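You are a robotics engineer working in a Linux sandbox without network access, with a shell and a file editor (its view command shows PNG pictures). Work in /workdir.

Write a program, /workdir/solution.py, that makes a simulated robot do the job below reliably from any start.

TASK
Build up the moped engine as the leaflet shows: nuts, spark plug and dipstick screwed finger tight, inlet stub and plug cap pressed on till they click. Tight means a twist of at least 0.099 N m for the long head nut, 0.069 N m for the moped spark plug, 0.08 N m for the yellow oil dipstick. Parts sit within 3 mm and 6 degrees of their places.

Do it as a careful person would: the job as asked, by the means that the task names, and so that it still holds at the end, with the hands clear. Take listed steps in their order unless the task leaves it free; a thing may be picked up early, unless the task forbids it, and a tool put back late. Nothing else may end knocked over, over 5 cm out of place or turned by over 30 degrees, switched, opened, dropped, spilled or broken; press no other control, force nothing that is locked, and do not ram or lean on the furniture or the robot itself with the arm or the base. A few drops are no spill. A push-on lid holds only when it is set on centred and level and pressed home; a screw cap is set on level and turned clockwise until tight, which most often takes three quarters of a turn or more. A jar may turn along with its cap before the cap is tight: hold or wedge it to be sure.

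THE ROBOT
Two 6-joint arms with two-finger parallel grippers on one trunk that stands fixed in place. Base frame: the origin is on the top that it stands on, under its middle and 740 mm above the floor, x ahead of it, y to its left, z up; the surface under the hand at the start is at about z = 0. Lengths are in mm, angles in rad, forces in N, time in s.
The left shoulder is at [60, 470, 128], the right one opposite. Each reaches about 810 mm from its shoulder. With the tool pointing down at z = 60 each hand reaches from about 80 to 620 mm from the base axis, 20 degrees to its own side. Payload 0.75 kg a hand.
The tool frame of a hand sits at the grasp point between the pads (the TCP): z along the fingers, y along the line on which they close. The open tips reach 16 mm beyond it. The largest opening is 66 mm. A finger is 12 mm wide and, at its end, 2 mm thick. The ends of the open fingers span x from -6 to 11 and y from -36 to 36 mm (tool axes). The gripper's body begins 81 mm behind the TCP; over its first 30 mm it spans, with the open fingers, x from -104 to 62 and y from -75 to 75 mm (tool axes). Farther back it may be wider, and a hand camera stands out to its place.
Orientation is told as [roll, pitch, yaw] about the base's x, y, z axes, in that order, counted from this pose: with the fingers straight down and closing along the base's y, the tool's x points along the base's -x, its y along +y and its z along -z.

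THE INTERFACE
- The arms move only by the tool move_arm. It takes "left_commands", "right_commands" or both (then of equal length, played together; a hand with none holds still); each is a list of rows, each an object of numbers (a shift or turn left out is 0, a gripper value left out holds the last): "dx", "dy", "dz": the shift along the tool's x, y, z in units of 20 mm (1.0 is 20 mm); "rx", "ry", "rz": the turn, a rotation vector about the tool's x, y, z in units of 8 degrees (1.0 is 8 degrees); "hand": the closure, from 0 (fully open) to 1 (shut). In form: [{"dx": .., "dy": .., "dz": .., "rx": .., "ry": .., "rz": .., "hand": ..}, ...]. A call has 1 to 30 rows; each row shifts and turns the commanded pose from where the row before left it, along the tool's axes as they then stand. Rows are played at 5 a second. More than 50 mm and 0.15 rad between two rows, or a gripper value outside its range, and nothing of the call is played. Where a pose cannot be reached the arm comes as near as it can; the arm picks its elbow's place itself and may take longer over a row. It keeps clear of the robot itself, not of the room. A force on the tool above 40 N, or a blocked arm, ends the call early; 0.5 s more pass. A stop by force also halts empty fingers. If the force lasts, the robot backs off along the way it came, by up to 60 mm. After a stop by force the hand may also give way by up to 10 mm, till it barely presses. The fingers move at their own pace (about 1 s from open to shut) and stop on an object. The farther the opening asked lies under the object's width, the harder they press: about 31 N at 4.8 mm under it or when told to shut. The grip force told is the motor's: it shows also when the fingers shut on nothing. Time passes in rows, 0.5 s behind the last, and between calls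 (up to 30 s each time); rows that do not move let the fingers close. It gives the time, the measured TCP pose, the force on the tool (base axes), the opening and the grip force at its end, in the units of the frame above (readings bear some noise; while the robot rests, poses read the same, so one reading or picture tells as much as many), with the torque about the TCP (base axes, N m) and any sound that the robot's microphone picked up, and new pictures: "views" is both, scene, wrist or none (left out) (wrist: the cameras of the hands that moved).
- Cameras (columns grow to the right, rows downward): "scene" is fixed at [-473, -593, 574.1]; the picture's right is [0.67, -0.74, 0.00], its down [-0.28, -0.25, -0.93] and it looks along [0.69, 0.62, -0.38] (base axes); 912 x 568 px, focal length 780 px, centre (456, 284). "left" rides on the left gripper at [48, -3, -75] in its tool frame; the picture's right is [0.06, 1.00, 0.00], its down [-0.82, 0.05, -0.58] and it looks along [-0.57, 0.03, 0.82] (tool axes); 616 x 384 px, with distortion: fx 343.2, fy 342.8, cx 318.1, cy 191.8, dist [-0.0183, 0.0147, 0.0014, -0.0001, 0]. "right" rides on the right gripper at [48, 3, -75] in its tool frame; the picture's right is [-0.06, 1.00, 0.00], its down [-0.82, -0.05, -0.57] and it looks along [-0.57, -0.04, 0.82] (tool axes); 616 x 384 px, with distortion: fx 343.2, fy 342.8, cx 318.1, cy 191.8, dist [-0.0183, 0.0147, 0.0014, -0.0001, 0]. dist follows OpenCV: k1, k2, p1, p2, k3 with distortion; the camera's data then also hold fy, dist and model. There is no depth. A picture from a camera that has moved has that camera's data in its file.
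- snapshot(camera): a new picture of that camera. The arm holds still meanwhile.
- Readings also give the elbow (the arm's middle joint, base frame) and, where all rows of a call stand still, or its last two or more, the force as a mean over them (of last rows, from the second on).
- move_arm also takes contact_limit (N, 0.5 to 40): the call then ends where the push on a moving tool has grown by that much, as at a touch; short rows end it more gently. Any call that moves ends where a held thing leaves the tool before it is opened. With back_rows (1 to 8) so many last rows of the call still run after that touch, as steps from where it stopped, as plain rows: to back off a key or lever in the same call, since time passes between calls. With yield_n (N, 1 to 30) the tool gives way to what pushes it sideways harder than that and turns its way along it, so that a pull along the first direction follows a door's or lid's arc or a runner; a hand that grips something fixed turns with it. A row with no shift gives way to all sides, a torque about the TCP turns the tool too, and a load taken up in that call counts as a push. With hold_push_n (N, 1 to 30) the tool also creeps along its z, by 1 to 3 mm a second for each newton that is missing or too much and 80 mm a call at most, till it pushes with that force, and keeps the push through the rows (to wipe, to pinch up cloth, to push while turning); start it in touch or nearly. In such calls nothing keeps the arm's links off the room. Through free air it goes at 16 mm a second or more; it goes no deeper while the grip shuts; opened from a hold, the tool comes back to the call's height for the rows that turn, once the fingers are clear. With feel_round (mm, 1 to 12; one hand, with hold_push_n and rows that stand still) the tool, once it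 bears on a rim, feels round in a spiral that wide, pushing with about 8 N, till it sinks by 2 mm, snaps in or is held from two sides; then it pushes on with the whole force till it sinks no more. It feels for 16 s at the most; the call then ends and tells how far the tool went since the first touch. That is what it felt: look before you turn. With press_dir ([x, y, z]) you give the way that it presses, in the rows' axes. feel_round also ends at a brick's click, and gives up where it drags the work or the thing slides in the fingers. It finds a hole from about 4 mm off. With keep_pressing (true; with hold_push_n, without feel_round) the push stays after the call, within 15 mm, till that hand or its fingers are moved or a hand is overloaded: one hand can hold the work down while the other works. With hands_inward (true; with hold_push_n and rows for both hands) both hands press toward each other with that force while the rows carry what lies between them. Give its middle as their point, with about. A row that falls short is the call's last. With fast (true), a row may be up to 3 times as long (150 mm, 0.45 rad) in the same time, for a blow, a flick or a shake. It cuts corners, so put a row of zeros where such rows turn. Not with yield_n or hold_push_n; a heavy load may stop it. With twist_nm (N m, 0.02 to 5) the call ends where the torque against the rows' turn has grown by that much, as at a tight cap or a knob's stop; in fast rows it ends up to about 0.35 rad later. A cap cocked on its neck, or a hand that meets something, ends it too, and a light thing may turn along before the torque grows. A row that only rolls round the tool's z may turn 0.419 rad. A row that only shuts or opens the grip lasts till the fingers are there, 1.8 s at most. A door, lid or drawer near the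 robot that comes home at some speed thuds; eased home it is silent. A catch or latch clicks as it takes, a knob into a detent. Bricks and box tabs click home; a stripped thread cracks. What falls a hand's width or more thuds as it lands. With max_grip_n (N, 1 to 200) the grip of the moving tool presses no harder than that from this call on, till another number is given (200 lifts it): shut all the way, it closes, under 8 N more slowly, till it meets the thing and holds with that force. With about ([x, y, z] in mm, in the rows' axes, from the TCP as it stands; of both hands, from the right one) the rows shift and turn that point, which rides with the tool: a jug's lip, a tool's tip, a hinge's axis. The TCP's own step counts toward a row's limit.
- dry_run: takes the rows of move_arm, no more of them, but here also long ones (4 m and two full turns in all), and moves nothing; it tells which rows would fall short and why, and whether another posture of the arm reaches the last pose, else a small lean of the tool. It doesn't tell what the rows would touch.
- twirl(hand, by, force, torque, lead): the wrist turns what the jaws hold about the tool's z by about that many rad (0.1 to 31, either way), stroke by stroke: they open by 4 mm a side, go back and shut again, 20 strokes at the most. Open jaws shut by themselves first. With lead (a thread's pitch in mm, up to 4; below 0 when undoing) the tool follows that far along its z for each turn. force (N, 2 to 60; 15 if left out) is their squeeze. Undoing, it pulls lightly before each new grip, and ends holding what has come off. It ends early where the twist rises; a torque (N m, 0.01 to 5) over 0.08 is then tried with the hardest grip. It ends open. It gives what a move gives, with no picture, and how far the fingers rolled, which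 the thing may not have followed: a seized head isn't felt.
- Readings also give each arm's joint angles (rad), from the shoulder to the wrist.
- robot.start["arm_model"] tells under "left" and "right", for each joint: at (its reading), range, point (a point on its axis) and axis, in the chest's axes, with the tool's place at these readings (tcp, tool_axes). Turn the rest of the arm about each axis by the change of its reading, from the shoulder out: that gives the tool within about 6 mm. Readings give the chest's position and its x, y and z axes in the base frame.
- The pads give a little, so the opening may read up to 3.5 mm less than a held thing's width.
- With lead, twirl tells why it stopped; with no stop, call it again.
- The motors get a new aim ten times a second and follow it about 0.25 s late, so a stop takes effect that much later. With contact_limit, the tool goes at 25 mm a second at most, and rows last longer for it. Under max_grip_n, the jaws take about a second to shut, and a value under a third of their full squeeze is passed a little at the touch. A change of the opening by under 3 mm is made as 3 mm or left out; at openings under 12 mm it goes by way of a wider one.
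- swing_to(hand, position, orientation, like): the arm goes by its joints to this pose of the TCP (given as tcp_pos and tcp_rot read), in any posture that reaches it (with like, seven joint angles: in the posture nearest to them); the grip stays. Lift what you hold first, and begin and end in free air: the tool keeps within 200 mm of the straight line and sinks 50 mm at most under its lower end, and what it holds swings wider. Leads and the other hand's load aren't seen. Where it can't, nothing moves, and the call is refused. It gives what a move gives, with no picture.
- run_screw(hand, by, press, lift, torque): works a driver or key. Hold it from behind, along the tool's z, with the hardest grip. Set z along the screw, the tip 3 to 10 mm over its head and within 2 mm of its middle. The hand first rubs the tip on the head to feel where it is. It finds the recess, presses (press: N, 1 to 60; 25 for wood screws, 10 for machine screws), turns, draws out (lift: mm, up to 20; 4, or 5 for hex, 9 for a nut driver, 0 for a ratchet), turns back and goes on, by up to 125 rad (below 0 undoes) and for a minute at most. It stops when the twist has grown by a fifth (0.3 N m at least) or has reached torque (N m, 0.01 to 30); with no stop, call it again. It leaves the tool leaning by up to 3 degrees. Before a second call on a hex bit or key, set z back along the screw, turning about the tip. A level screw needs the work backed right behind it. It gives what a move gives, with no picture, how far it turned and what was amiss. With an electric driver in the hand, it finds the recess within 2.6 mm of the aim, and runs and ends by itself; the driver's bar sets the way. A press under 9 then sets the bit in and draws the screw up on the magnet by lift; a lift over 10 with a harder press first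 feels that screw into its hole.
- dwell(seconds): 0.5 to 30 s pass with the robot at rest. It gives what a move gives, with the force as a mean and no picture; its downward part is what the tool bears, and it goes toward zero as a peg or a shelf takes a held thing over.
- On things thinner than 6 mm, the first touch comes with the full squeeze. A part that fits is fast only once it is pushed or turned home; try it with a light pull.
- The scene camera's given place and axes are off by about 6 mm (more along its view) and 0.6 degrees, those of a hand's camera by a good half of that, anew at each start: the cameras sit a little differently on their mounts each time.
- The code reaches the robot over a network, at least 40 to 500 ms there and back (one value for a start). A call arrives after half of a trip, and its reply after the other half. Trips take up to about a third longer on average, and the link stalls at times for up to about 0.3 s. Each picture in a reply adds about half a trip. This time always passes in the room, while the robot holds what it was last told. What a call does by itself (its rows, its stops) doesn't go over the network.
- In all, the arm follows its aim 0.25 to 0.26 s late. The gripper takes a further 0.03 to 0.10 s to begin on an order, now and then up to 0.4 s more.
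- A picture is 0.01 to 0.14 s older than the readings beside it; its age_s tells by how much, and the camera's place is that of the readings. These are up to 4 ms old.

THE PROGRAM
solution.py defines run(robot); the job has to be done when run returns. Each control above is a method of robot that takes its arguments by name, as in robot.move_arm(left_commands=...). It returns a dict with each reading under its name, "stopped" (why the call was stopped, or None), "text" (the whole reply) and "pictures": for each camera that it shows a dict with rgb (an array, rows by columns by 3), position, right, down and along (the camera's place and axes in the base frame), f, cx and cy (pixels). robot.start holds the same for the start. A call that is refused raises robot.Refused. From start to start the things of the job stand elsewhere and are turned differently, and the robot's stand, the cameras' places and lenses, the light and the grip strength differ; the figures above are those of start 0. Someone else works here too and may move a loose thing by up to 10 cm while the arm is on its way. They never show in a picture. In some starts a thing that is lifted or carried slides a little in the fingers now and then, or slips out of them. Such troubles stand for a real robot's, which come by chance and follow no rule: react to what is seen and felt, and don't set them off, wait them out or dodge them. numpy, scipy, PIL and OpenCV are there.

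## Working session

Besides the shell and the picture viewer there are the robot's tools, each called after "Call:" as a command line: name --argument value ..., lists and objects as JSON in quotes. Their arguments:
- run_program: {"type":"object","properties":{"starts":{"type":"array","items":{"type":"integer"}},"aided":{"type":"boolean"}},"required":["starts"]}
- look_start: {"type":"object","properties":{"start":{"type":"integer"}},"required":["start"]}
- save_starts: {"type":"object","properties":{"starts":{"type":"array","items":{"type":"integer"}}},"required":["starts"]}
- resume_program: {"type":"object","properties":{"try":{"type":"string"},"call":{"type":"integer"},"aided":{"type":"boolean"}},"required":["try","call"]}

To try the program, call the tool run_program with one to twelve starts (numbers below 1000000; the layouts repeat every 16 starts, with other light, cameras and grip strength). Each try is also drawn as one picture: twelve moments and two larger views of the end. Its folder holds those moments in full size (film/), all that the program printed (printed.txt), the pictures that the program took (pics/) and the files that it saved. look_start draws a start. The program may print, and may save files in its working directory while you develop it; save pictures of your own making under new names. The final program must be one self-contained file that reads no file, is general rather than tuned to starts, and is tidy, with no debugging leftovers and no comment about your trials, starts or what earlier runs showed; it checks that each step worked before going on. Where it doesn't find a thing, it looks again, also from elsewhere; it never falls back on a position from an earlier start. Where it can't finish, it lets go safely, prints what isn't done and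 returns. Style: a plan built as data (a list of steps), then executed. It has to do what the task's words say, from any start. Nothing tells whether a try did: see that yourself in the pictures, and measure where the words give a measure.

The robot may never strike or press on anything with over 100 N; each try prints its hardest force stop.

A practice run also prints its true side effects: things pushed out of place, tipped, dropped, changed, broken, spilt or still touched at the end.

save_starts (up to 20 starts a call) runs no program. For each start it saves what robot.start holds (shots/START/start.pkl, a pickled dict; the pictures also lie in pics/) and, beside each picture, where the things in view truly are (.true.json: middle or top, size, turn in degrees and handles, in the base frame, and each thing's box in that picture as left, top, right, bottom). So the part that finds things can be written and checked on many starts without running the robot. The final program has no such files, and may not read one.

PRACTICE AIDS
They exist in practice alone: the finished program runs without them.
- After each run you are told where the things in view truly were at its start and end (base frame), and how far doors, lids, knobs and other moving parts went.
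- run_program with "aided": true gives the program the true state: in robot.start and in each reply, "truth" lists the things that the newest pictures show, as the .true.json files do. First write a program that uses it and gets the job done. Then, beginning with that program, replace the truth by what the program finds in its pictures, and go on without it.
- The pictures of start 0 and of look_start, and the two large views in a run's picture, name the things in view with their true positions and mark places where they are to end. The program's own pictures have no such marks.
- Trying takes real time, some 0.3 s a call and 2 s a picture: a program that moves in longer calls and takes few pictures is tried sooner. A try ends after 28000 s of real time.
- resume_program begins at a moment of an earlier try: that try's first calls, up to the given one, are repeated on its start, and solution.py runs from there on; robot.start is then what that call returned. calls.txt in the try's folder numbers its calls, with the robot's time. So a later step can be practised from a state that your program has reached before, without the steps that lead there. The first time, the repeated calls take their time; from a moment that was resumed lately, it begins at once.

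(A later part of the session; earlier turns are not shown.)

View /tmp/m.png

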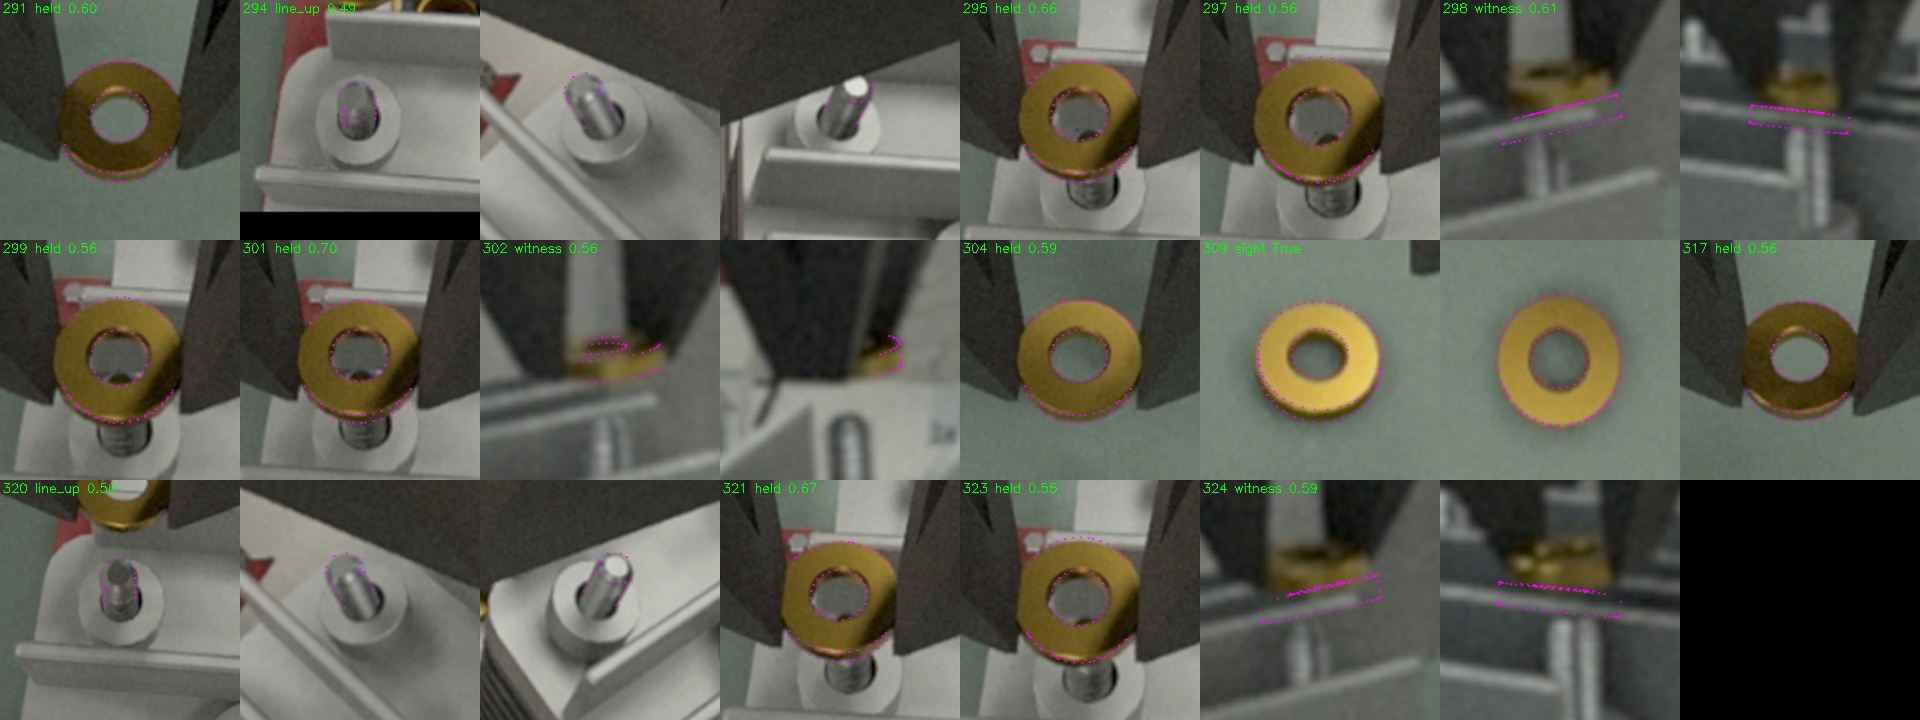

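```bash
cd /workdir && wc -l src/* && cat src/75_bench.py
```

```text
  146 src/10_geom.py
  103 src/15_shape.py
  176 src/20_view.py
  279 src/30_arm.py
   86 src/40_calib.py
   85 src/50_parts.py
  211 src/55_find.py
  110 src/60_room.py
  113 src/65_grips.py
   30 src/68_plan.py
  122 src/70_choice.py
  160 src/75_bench.py
  192 src/80_hands.py
  209 src/85_mount.py
   57 src/90_run.py
 2079 total


# --------------------------------------------------------------- the bench

# Where each hand looks from at first: x, y, z, and yaw and pitch in degrees.
SURVEY = {
    "left": [(250, 480, 260, 0, 20), (330, 350, 280, -40, -15), (380, 300, 270, -70, 15), (250, 300, 270, 0, 20),
             (140, 320, 250, -50, 15), (130, 200, 260, 0, 25), (140, 130, 250, -65, 20), (250, 130, 280, 0, 20),
             (350, 150, 275, -35, 8), (250, 100, 290, 20, -20), (300, 200, 280, 50, -5), (350, 250, 275, -80, 0)],
    "right": [(250, -330, 250, 0, 20), (420, -300, 230, 0, 20), (330, -250, 260, 50, -15), (380, -180, 255, 60, 10),
              (350, -140, 260, 25, 10), (250, -120, 270, 0, 20), (140, -130, 250, 65, 20), (130, -170, 260, 0, 25),
              (140, -320, 250, 50, 15), (250, -100, 290, 10, -20), (300, -200, 260, 90, 0), (330, -200, 260, -50, -5)]}
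LOOSE = [BARREL, HEAD, BASE_GASKET, HEAD_GASKET, CAP, DIPSTICK, REED, STUB, PLUG, WASHER, NUT]
CREDIBLE = 0.3
LEDGES = (5, 42, 90, 100, 186, 210)


class Bench:
    """The two arms, and what is known of the things before them."""

    def __init__(self, robot):
        self.arms = {}
        for hand in SIDE:
            self.arms[hand] = Arm(robot, hand, self.arms)
        self.things = [Thing(STAND, np.eye(4))]
        self.engine = None

    def add(self, kind, T):
        self.things.append(Thing(kind, T))
        return self.things[-1]

    def others(self, *without):
        return [thing for thing in self.things if thing not in without and not thing.lost]

    def screens(self, arm, *without):
        """What can hide a thing from the arm's camera."""
        return screens_of(self.others(*without)) + arm_shapes(arm.other)

    def space(self, arm, *without):
        """What the arm has to keep clear of."""
        return Space(self.screens(arm, arm.load, *without))

    def travel(self, arm, goal, look=False):
        arm.go(*route(arm, goal, self.space(arm), carried(arm)), look=look)

    def retire(self, arm):
        if norm(gap(arm.tool, arm.home)[:3]) > 30:
            self.travel(arm, arm.home)

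    def survey(self):
        """Looks over the whole bench, calibrates the arms by that, and finds the things."""
        views = []
        for arm in self.arms.values():
            arm.anchor(arm.home)
        for hand, arm in self.arms.items():
            for x, y, z, yaw, pitch in SURVEY[hand]:
                arm.go(tool_at((x, y, z), yaw * DEG, pitch * DEG), look=True)
                views.append(arm.view)
            arm.go(arm.home)
        calibrate(self.arms, views)
        for arm in self.arms.values():
            balance_colours(arm, views)
        self.engine = self.add(ENGINE, find(ENGINE, views, self.things)[0].T)
        self.engine.mounted = True
        self.add(NEXT_JOB, self.engine.T)
        self.add(LEAFLET, find_leaflet(self.engine, views))
        for kind in [BOARD, RACK] + LOOSE:
            count = max(1, sum(step.kind is kind for step in PLAN))
            found = [s.T for s in find(kind, views, self.others(), places=2 * count + 3) if s.merit > 0.8 * CREDIBLE]
            for k in range(count):
                self.add(kind, found[k] if k < len(found) else self.engine.T).lost = k >= len(found)
        level = levelling([thing for thing in self.others() if thing.kind in (ENGINE, BOARD, RACK, BARREL, HEAD)])
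        for arm in self.arms.values():
            arm.base = level @ arm.base
        for thing in self.things[1:]:
            thing.T = level @ thing.T

    def look_from(self, arm, poses, shape, T, without, count=2, probes=None):
        """Takes pictures of a shape at T from those of the tool's poses that show it best and from different sides."""
        probes = apply(T, shape.points[::len(shape.points) // 40 + 1] if probes is None else probes)
        target, screens, space = probes.mean(0), self.screens(arm, arm.load, without), self.space(arm)
        options, views = [], []
        for tool in poses:
            ease = comfort(arm, tool)
            if ease > -2:
                view = arm.preview(tool)
                shown = view.shows(probes, screens).mean()
                if shown > 0.15 and space.clearance(tool, carried(arm)) > 8:
                    options.append((np.log(shown ** 1.5 / norm(view.eye - target)) + ease / 4, view.eye - target, tool))
        while options and len(views) < count:
            def worth(option):
                apart = min([angle_between(option[1], view.eye - target) for view in views] + [0.6])
                return option[0] + np.log(apart + 0.05) - arm.length(arm.tool, option[2]) / 2500

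            tool = options.pop(np.argmax([worth(option) for option in options]))[2]
            try:
                stops = route(arm, tool, space, carried(arm))
            except Trouble:
                continue
            arm.go(*stops, look=True)
            views.append(arm.view)
        return views

    def inspect(self, arm, thing, distances=(140, 200, 280), count=2):
        """Pictures of a thing from near by."""
        self.retire(arm.other)
        poses = []
        for yaw in np.radians(range(0, 360, 30)):
            for pitch in (-15 * DEG, 10 * DEG):
                for distance in distances:
                    ahead = arm.mount[:3, 3] + unit((-0.3, 0, 1)) * (distance + 0.8 * thing.kind.shape.radius)
                    poses.append(tool_at(thing.middle, yaw, pitch) @ pose(-ahead))
        return self.look_from(arm, poses, thing.kind.shape, thing.T, thing, count)

    def sight(self, part, views, radius=None, floors=()):
        """Tells whether the views show a loose part within that radius of where it was, and notes where."""
        kind, screens, (x, y, _) = part.kind, screens_of(self.others(part)), part.middle
        if not views:
            return False
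        area = WORK_AREA if radius is None else ((x - radius, x + radius), (y - radius, y + radius))
        found = find(kind, views, self.others(part), area, 3 if radius else 6, floors)
        found.append(weightiest(kind, [slide(kind.shape, part.T, views, 4, screens)[1]], views, screens))
        found = [sighting for sighting in found if sighting.merit > CREDIBLE]
        if found:
            part.T = at_rest(kind, max(found, key=lambda sighting: sighting.weight).T)
        return bool(found)

    def nearest_arm(self, point):
        return min(self.arms.values(), key=lambda arm: norm(point - SHOULDER[arm.hand]))

    def locate(self, arm, part):
        """Makes sure of where a loose part lies; if it is gone, looks ever farther round."""
        margin = part.kind.shape.radius + 25
        if not part.lost and self.sight(part, self.inspect(arm, part), margin):
            return
        part.lost, last, views = True, part.T, []
        spot = part.middle * (1, 1, 0)
        outlooks = [(self.arms[hand], tool_at((x, y, z), yaw * DEG, pitch * DEG))
                    for hand in SURVEY for x, y, z, yaw, pitch in SURVEY[hand]]
        outlooks.sort(key=lambda outlook: norm(outlook[1][:3, 3] * (1, 1, 0) - spot))
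        for some, radius in ((outlooks[:6], margin + 110), (outlooks[6:14], 300), (outlooks[14:], None)):
            for arm, tool in sorted(some, key=lambda outlook: outlook[0].hand):
                self.retire(arm.other)
                views += self.glance(arm, tool)
            part.T = last
            if self.sight(part, views, radius, LEDGES):
                ledge = [apply(part.T, part.kind.shape.corners)[:, 2].min()]
                if self.sight(part, self.inspect(self.nearest_arm(part.middle), part, count=3), margin, ledge):
                    part.lost = False
                    return
        part.T = last
        raise Trouble(f"the {part.kind.name} is not to be found")

    def glance(self, arm, tool):
        """A picture from that pose, or from above it, if the hand can get there."""
        for tool in (tool, shift(z=40) @ tool):
            if arm.joints(tool) is not None and self.space(arm).clearance(tool, carried(arm)) > 15:
                self.travel(arm, tool, look=True)
                return [arm.view]
        return []
```

```bash
cd /workdir && cat src/80_hands.py
```

```text
# --------------------------------------------------- taking and passing parts

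def spins(kind):
    """Turns about its axis by which a part may have rolled in the fingers."""
    return [turn(Z, spin * DEG) for spin in ((0, 20, -20) if kind.small and kind.turns else (0,))]


def hold_axes(arm):
    """In the tool's frame: the way across the load, the way that the fingers close, and the load's axis."""
    return frame(Z, Y, arm.grasped[:3, 2])[:3, [1, 2, 0]]


def differs(arm, held, distance, angle):
    """Tells whether the load sits off that pose in the fingers by more than this distance or tilt."""
    return norm(apply(arm.held, arm.grip.at) - apply(held, arm.grip.at)) > distance or \
        angle_between(arm.held[:3, 2], held[:3, 2]) > angle


def refit_held(arm, slide=0.4):
    """Finds from the arm's last picture how its load sits in the fingers, and tells how well that fits."""
    kind, views = arm.load.kind, [arm.view.in_hand()]
    spread = (1.5, 0.8, slide, 0.008, 0.012, 0.2 if kind.small and kind.turns else 0.02)
    T, quality, _ = max((fit(kind.shape, arm.grasped @ spin, views, spread, 5.0, axes=hold_axes(arm), pivot=arm.grip.at)
                         for spin in spins(kind)), key=lambda result: result[1])
    if kind.turns == 6:
        T = T @ turn(Z, -round(yaw_of(inv(arm.grasped) @ T) * 3 / np.pi) * np.pi / 3)
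    arm.held, arm.load.T, arm.match = T, arm.tool @ T, quality
    return quality


def witness(bench, arm):
    """Has the other hand look at the load from the side, which shows if it has slid or tilted in the fingers."""
    part, helper, pivot = arm.load, arm.other, pose(arm.grip.at)
    poses = []
    for yaw, pitch, distance in product(np.radians(range(0, 360, 20)), np.radians((-35, -20, 0)), (170, 220, 280, 350)):
        outlook = tool_at(part.middle, yaw, pitch) @ pose(-helper.mount[:3, 3] - unit((-0.8, 0, 1)) * distance)
        side = unit(apply(outlook, helper.mount[:3, 3]) - part.middle)
        if abs(side @ arm.tool[:3, 1]) > 0.45 and side @ unit(SHOULDER[helper.hand] - part.middle) > 0.15:
            poses.append(outlook)
    views = bench.look_from(helper, poses, part.kind.shape, part.T, part)
    tool, spread = arm.tool, (2, 1.2, 2, 0.02, 0.1, 0.2 if part.kind.small and part.kind.turns else 0.02)
    screens = bench.screens(helper, part) + [(finger_shape(round(arm.width)), tool, 1.2)]

    def refit(x=0.0, z=0.0, tilt=0.0):
        start = tool @ nudge(arm.held @ pivot, np.array([x, 0, z, 0, tilt, 0])) @ inv(pivot)
        return fit(part.kind.shape, start, views, spread, 4.0, screens, tool[:3, :3] @ hold_axes(arm), arm.grip.at)

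    if views:
        stayed = refit()
        slid = max((refit(*start) for start in product((-4, 0, 4), (-4, 0, 4), (-0.5, -0.25, 0, 0.25, 0.5))),
                   key=lambda result: (result[1] - 0.2) * np.sqrt(result[2]))
        T, quality, _ = slid if slid[1] > stayed[1] + 0.05 else stayed
        if quality > CREDIBLE and differs(arm, inv(tool) @ T, 3.2, 3.5 * DEG):
            arm.grasped = inv(tool) @ T
            refit_held(arm, slide=1.2)
            arm.grasped = arm.held
    bench.retire(helper)


def check_hold(bench, arm, closely=False):
    """Finds how the load sits in the fingers; the other hand helps where the arm's own picture leaves doubt."""
    before = arm.match
    if refit_held(arm) < max(0.8 * before, 0.4) or closely:
        witness(bench, arm)


def askew(arm, distance, angle):
    return differs(arm, inv(arm.grip.T), distance, angle)


def close_on(arm, part, T, grip):
    """Goes in to a part at pose T, shuts the fingers on it, and gives its pose in the hand."""
    goal = T @ grip.T
    arm.go(goal @ shift(z=-grip.depth - 10))
    arm.settle(goal @ shift(z=-grip.depth - 10), 1.2)
    arm.go(goal, free=False)
    opening, on_table = arm.opening, apply(goal, Z * TIP)[2] < -1
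    if apply(inv(goal), arm.tool[:3, 3])[2] > -4 - 3 * (grip.waist.z < 0):
        arm.set_fingers(0, HOLDS[part.kind].squeeze)
        if grip.width - 7 < arm.width < grip.width + 2.5:
            pivot, planned = pose(grip.at), inv(grip.T)
            off = gap(planned @ pivot, inv(arm.tool) @ T @ pivot) * (1, 0, 1, 0, 1, 0)
            if on_table and grip.waist.z < 0:
                off[2] = -grip.waist.z
            return nudge(planned @ pivot, off) @ inv(pivot)
        arm.set_fingers(opening)
    arm.go(goal @ shift(z=-STANDOFF), free=False)
    raise Trouble(f"the fingers missed the {part.kind.name}")


def let_go(arm, back=STANDOFF, margin=5):
    """Opens the fingers a little and draws them off the load."""
    tool = arm.tool
    arm.release()
    arm.set_fingers(max(arm.width, arm.grip.width) + 2 * margin)
    arm.go(tool @ shift(z=-back), free=False)


def last_look(bench, arm, part, T, grip, spread):
    """Goes to where the hand sets in for a grip on a part at T, and gives the part's pose as seen from there."""
    bench.travel(arm, T @ grip.T @ shift(z=-STANDOFF), look=True)
    screens, held = bench.screens(arm, part), arm.other.load is part
    seen, quality, _ = max((fit(part.kind.shape, T @ spin, [arm.view], spread, 5.0, screens, T[:3, :3] if held else np.eye(3))
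                            for spin in spins(part.kind)[:3 if held else 1]), key=lambda result: result[1])
    if quality < CREDIBLE:
        raise Trouble(f"the {part.kind.name} is not where it was")
    return spun_like(part.kind, seen, T)


def take(bench, arm, part, grip, opening):
    """Picks up a loose part."""
    bench.retire(arm.other)
    arm.set_fingers(opening)
    part.T = at_rest(part.kind, last_look(bench, arm, part, part.T, grip, (1.5, 1.5, 0.5, 0.02, 0.02, 0.04)))
    part.picked = part.T
    arm.hold(part, grip, close_on(arm, part, part.T, grip))
    arm.go(arm.tool @ shift(z=-STANDOFF), look=True, free=False)
    refit_held(arm)


def hand_over(bench, giver, T, end, grip):
    """Passes the giver's load, held up at pose T, to the other hand."""
    taker, part = giver.other, giver.load
    bench.travel(giver, T @ inv(giver.held), look=True)
    check_hold(bench, giver, closely=True)
    taker.set_fingers(grip.width + 12)
    seen = last_look(bench, taker, part, part.T @ end, grip, (1, 1, 1, 0.03, 0.03, 0.2))
    held = close_on(taker, part, seen, grip)
    let_go(giver, back=50)
    taker.hold(part, grip, held)
    bench.retire(giver)
    taker.look()
    refit_held(taker)


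def park(bench, arm):
    """Leaves the arm's load on the table where both arms can get at it."""
    part = arm.load
    spot = parking(arm, np.eye(4) if arm.grip.waist is HOLDS[part.kind].top else part.picked, bench.space(arm))
    bench.travel(arm, shift(z=12) @ spot @ inv(arm.held), look=True)
    check_hold(bench, arm)
    arm.go(shift(z=-0.5) @ spot @ inv(arm.held), pace=0.6, free=False)
    let_go(arm)
    part.T = at_rest(part.kind, part.T)


def bare_space(bench):
    return Space(screens_of(thing for thing in bench.things if thing.mounted or thing.kind in (LEAFLET, STAND)))


def final_grips(bench, step):
    return {arm: mounting_grips(arm, step, bench.engine, bare_space(bench)) for arm in bench.arms.values()}


def pick_for(bench, part, final):
    return None if part.lost else best_pick(part, final, Space(screens_of(bench.others(part))), bare_space(bench))


def choose_part(bench, step):
    """The loose part of the step's kind that is best to get at."""
    parts, final = [thing for thing in bench.things if thing.kind is step.kind and not thing.mounted], final_grips(bench, step)
    return parts[0] if len(parts) == 1 else max(parts, key=lambda part: (pick_for(bench, part, final) or [-np.inf])[0])


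def fetch(bench, part, final):
    """Finds a loose part and picks it up; gives the arm that has it."""
    pick = pick_for(bench, part, final)
    bench.locate(pick[1] if pick else bench.nearest_arm(part.middle), part)
    pick = pick_for(bench, part, final)
    if pick is None:
        raise Trouble(f"no hand can get at the {part.kind.name}")
    _, arm, grip, opening, part.T = pick
    take(bench, arm, part, grip, opening)
    return arm


def bring(bench, step, part):
    """Gets the part into a hand that can mount it, and gives that arm."""
    final = final_grips(bench, step)
    for _ in range(5):
        arm = next((arm for arm in bench.arms.values() if arm.load), None) or fetch(bench, part, final)
        if arm.grip in final[arm]:
            return arm
        place = arm.grip.waist in HOLDS[step.kind].low and \
            meeting(arm, arm.other, step.kind, arm.held, arm.grip.width, final[arm.other], Space(screens_of(bench.others(part))))
        if place:
            hand_over(bench, arm, *place)
        else:
            park(bench, arm)
    raise Trouble(f"the {step.kind.name} does not get into the right hand")
```

```bash
cd /workdir && cat src/85_mount.py src/90_run.py
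```

```text
# ---------------------------------------------------------------- mounting

WRIST_FRICTION = 0.04
HARD_DOWN = 0.25


def guide_of(bench, step):
    return next(thing for thing in bench.things if thing.kind is step.guide and thing.mounted)


def line_up(bench, arm, step):
    """Looks at the step's guide with the part in hand, and gives the part's seat."""
    bench.retire(arm.other)
    found = best_seat(arm, step, bench.engine, arm.held, min(arm.width + 10, WIDEST), bench.space(arm))
    if found is None:
        raise Trouble(f"the {step.kind.name} cannot be brought to its seat")
    seat, guide = found[1], guide_of(bench, step)
    mouth = apply(inv(guide.T) @ seat, Z * step.entry)
    shape = guide.kind.shape.around(mouth, 30 if step.kind.small else 75)
    hover = seat @ shift(z=step.entry) @ inv(arm.held)
    asides = [(-12, 0), (15, 40), (15, -40)] if step.kind.small else [(0, 0), (0, 85), (0, -85), (40, 0)]
    poses = [shift(z=height) @ hover @ turn(Z, roll * DEG) @ shift(x, y)
             for height in (16, 30, 45) for roll in (0, 35, -35, 70, -70) for x, y in asides]
    views = bench.look_from(arm, poses, shape, guide.T, guide, 3 if step.kind.small else 2,
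                            mouth + circle(9, 2, n=12) if step.kind.small else None)
    T = fit(shape, guide.T, views, (1.5, 1.5, 1, 0.004, 0.004, 0.015), 6.0, bench.screens(arm, guide, arm.load), pivot=mouth)[0]
    return T @ inv(guide.T) @ seat


def height_over(seat, arm):
    return apply(inv(seat), arm.load.T[:3, 3])[2]


def enter(bench, arm, step, seat):
    """Brings the part onto its guide; where it bears on the rim, it is led round in circles until it sinks."""
    def tool(height, aside=0.0):
        return seat @ pose(Z * (step.entry + height) + aside) @ inv(arm.held)

    def check(closely=False):
        check_hold(bench, arm, closely)
        if step.kind.small and askew(arm, 5, 10 * DEG):
            raise Trouble(f"the {step.kind.name} sits askew in the fingers")

    part = arm.load
    bench.travel(arm, tool(HOVER), look=True)
    check(closely=step.kind.small)
    part.seat, part.fitter, part.fast, arm.heard = seat, arm, step.fixing == "lay", ""
    arm.go(tool(4))
    arm.settle(tool(4))
    for radius in (0, 1.5, 3):
        angles = np.radians(range(0, 420, 60)) if radius else []
        arm.go(*(tool(-8, radius * heading(a)) for a in angles), tool(-8), pace=1 if radius else 0.6, free=False, look=True)
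        check()
        if height_over(seat, arm) < step.entry - 3.5:
            part.guided = True
            return
    raise Trouble(f"the {step.kind.name} does not go in")


def take_again(bench, step, part):
    """Takes hold of a part that is on its guide but not home, and gives the arm."""
    space, final = Space(screens_of(bench.others(part))), final_grips(bench, step)
    part.seat = frame(part.seat[:3, 3], part.seat[:3, 2], part.T[:3, 0])
    rise = apply(inv(part.seat), part.T[:3, 3])[2]
    options = [(comfort(arm, part.T @ grip.T) + min(room, 4) / 2 + (arm is part.fitter), arm, grip, opening)
               for arm in final for grip in final[arm]
               for room, opening in [widest_room(space, part.seat @ shift(z=step.drop + 2) @ grip.T, grip.width)]]
    _, arm, grip, opening = max(options, key=lambda option: option[0])
    bench.retire(arm.other)
    arm.set_fingers(opening)
    bench.travel(arm, part.T @ grip.T @ shift(z=-max(STANDOFF, step.entry - rise)))
    arm.hold(part, grip, close_on(arm, part, part.T, grip))
    return arm


def lower(arm, step):
    arm.go(arm.load.seat @ shift(z=step.drop - 2.5) @ inv(arm.held), pace=0.6, free=False)


def leave(arm, step):
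    """Lets go of the part on its guide, and draws the hand up and away."""
    arm.go(arm.tool, free=False)
    let_go(arm, back=max(STANDOFF, step.entry - step.drop), margin=4)


def clicked(arm):
    return "snap" in arm.heard or "click" in arm.heard


def press(arm, step, part):
    """Presses the part home, ever harder, and tells whether it clicked."""
    arm.set_fingers(0)
    for push in (8, 14, 20, 25, 30, 34, 38, 42):
        arm.go(part.seat @ inv(arm.held), push=-Z * push)
        if clicked(arm) or arm.wrench[2] > 31 or height_over(part.seat, arm) < -7:
            break
    arm.go(arm.tool, free=False)
    return clicked(arm)


def screw(arm, step, part):
    """Turns the part down stroke by stroke, and tells whether it got tight."""
    waist, corners, notch, seat = arm.grip.waist, step.kind.shape.corners, 2 * np.pi / step.kind.turns, part.seat
    widest = 2 * norm(corners[corners[:, 2] > waist.z, :2], axis=1).max()
    height = np.clip(height_over(seat, arm), 0, step.drop + 1)

    def grip_anew(back, off=0.0):
        arm.go(arm.tool, free=False)
        arm.release()
        arm.set_fingers(widest + (20 if back else 9))
        if back:
            arm.roll(-back)
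        arm.go(frame(apply(seat, Z * (max(height, 0) + waist.z + TIP)), -seat[:3, 2], arm.tool[:3, 0]) @ shift(-off))
        arm.set_fingers(0)
        if not waist.width - 5 < arm.width < widest + 4:
            raise Trouble(f"the {step.kind.name} is not between the fingers")

    def tighten():
        """Turns on in small steps, through the rising twist, until the part is hard down or the fingers slip."""
        twists = []
        for _ in range(2):
            grip_anew(notch * (arm.q[5] > 2.3), PAD)
            for _ in range(11):
                arm.roll(0.04, off=PAD)
                twists.append(arm.wrench[5] - WRIST_FRICTION)
                if twists[-1] > HARD_DOWN:
                    return True
            if np.mean(sorted(twists)[-4:]) < 0.8 * step.twist:
                return False
        return np.mean(sorted(twists)[-6:]) > 1.3 * step.twist

    while height > -2.5 * step.pitch:
        angle = 2.85 - arm.q[5]
        advance = step.pitch * angle / (2 * np.pi)
        arm.go(arm.tool, push=-3 * Z)
        start = arm.q[5]
        stopped = arm.roll(angle, advance, twist_nm=0.8 * step.twist)["stopped"]
        height -= max(advance * (arm.q[5] - start) / angle, 0.3)
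        if (stopped or arm.wrench[5] - WRIST_FRICTION > step.twist) and tighten():
            return True
        grip_anew((arm.q[5] + 2.85) // notch * notch)
    return False


FIXINGS = {"press": press, "screw": screw}


def sits(bench, step, part):
    """Looks at a part that was lowered to its seat, notes where it is, and tells whether it sits there."""
    kind, seat, arm = step.kind, part.seat, part.fitter
    part.T = seated = seat if step.fixing == "lay" else frame(seat[:3, 3], seat[:3, 2], part.T[:3, 0])
    part.lost = False
    views, screens = bench.inspect(arm, part), bench.screens(arm, part)

    def best_fit(starts, spread):
        fits = [fit(kind.shape, T, views, spread, 6.0, screens) for T in starts]
        T, quality, _ = max(fits, key=lambda result: (result[1] - 0.2) * np.sqrt(result[2]))
        return T, quality * (1 if kind.colour == "grey" else 0.25 + 0.75 * colour_share(kind, T, views, screens))

    turns = np.arange(0, 2 * np.pi / kind.turns - 0.01, 0.35) if step.fixing == "screw" else [0]
    T, merit = best_fit((seated @ shift(z=z) @ turn(Z, spin) for z in (0, 3.5, 7) for spin in turns), (1.5, 1.5, 2, 0.04, 0.04, 0.2))
    off = apply(inv(seat), T[:3, 3])
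    if merit > 0.8 * CREDIBLE and norm(off[:2]) < 3 and off[2] < 2.8 and angle_between(T[:3, 2], seat[:3, 2]) < 5 * DEG:
        part.T = frame(T[:3, 3], seat[:3, 2], T[:3, 0])
        return True
    leans = [np.eye(4)] + [turn(heading(k * np.pi / 3), 0.27) for k in range(6 * (kind.small or kind.height < 4))]
    starts = [T] + [seated @ shift(z=z) @ lean for z in np.arange(4, step.entry + 5, 4) for lean in leans]
    T, merit = best_fit(starts, (2, 2, 3, 0.15, 0.15, 0.3))
    part.T, part.lost = (T, False) if merit > CREDIBLE else (seated, True)
    return False


def on_guide(step, part):
    off = apply(inv(part.seat), part.T[:3, 3])
    return norm(off[:2]) < 4 and off[2] < step.entry and angle_between(part.T[:3, 2], Z) < (30 if step.kind.height < 4 else 10) * DEG


def check_mounted(bench, step, part):
    """Raises Trouble unless the part is on its seat and fast; notes where it is instead."""
    if not sits(bench, step, part):
        if part.lost:
            bench.locate(part.fitter, part)
        part.guided, part.fast = on_guide(step, part), step.fixing == "lay"
        if not part.guided:
            part.seat = None
        raise Trouble(f"the {step.kind.name} does not sit on its seat")
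    part.guided = True
    if not part.fast:
        raise Trouble(f"the {step.kind.name} is not fast")
    part.mounted = True


def mount(bench, step, part):
    """One go at getting the part onto its seat and fast."""
    if part.guided:
        arm = take_again(bench, step, part)
    else:
        arm = bring(bench, step, part)
        enter(bench, arm, step, line_up(bench, arm, step))
        if step.fixing in FIXINGS and askew(arm, 2.5, 3.5 * DEG):
            lower(arm, step)
            leave(arm, step)
            arm = take_again(bench, step, part)
    lower(arm, step)
    if step.fixing in FIXINGS:
        part.fast |= FIXINGS[step.fixing](arm, step, part)
    leave(arm, step)


# ------------------------------------------------------------------ the job

ATTEMPTS = 7


def back_off(bench, step, part):
    """After a trouble: gets the hands into free air. A small part that is not on its guide is put down."""
    for arm in sorted(bench.arms.values(), key=lambda arm: bool(arm.load)):
        if arm.load and part.guided:
            leave(arm, step)
        elif arm.load:
            if part.seat is not None:
                arm.go(shift(z=max(step.entry + HOVER - height_over(part.seat, arm), 0)) @ arm.tool, free=False)
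                part.seat = None
            bench.retire(arm.other)
            arm.look()
            check_hold(bench, arm, closely=True)
            if part.kind.small:
                park(bench, arm)
        else:
            if arm.opening == 0:
                arm.set_fingers(arm.width + 10)
            if bench.space(arm).clearance(arm.tool, carried(arm)) < 8:
                arm.go(arm.tool @ shift(z=-STANDOFF), free=False)


def succeeds(action, *arguments):
    try:
        action(*arguments)
    except Trouble as trouble:
        print(f"Trouble: {trouble}.")
        return False
    return True


def carry_out(bench, step):
    """Works at a step until it is done, or has failed too often."""
    part = choose_part(bench, step)
    for _ in range(ATTEMPTS):
        unseen = part.lost and part.seat is not None
        if not unseen and not succeeds(mount, bench, step, part):
            succeeds(back_off, bench, step, part)
        in_hand = any(arm.load for arm in bench.arms.values())
        if part.seat is not None and not in_hand and succeeds(check_mounted, bench, step, part):
            return
    raise Trouble(f"the {step.kind.name} could not be mounted")


def run(robot):
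    bench = Bench(robot)
    bench.survey()
    for step in PLAN:
        carry_out(bench, step)
    for arm in bench.arms.values():
        bench.retire(arm)
```

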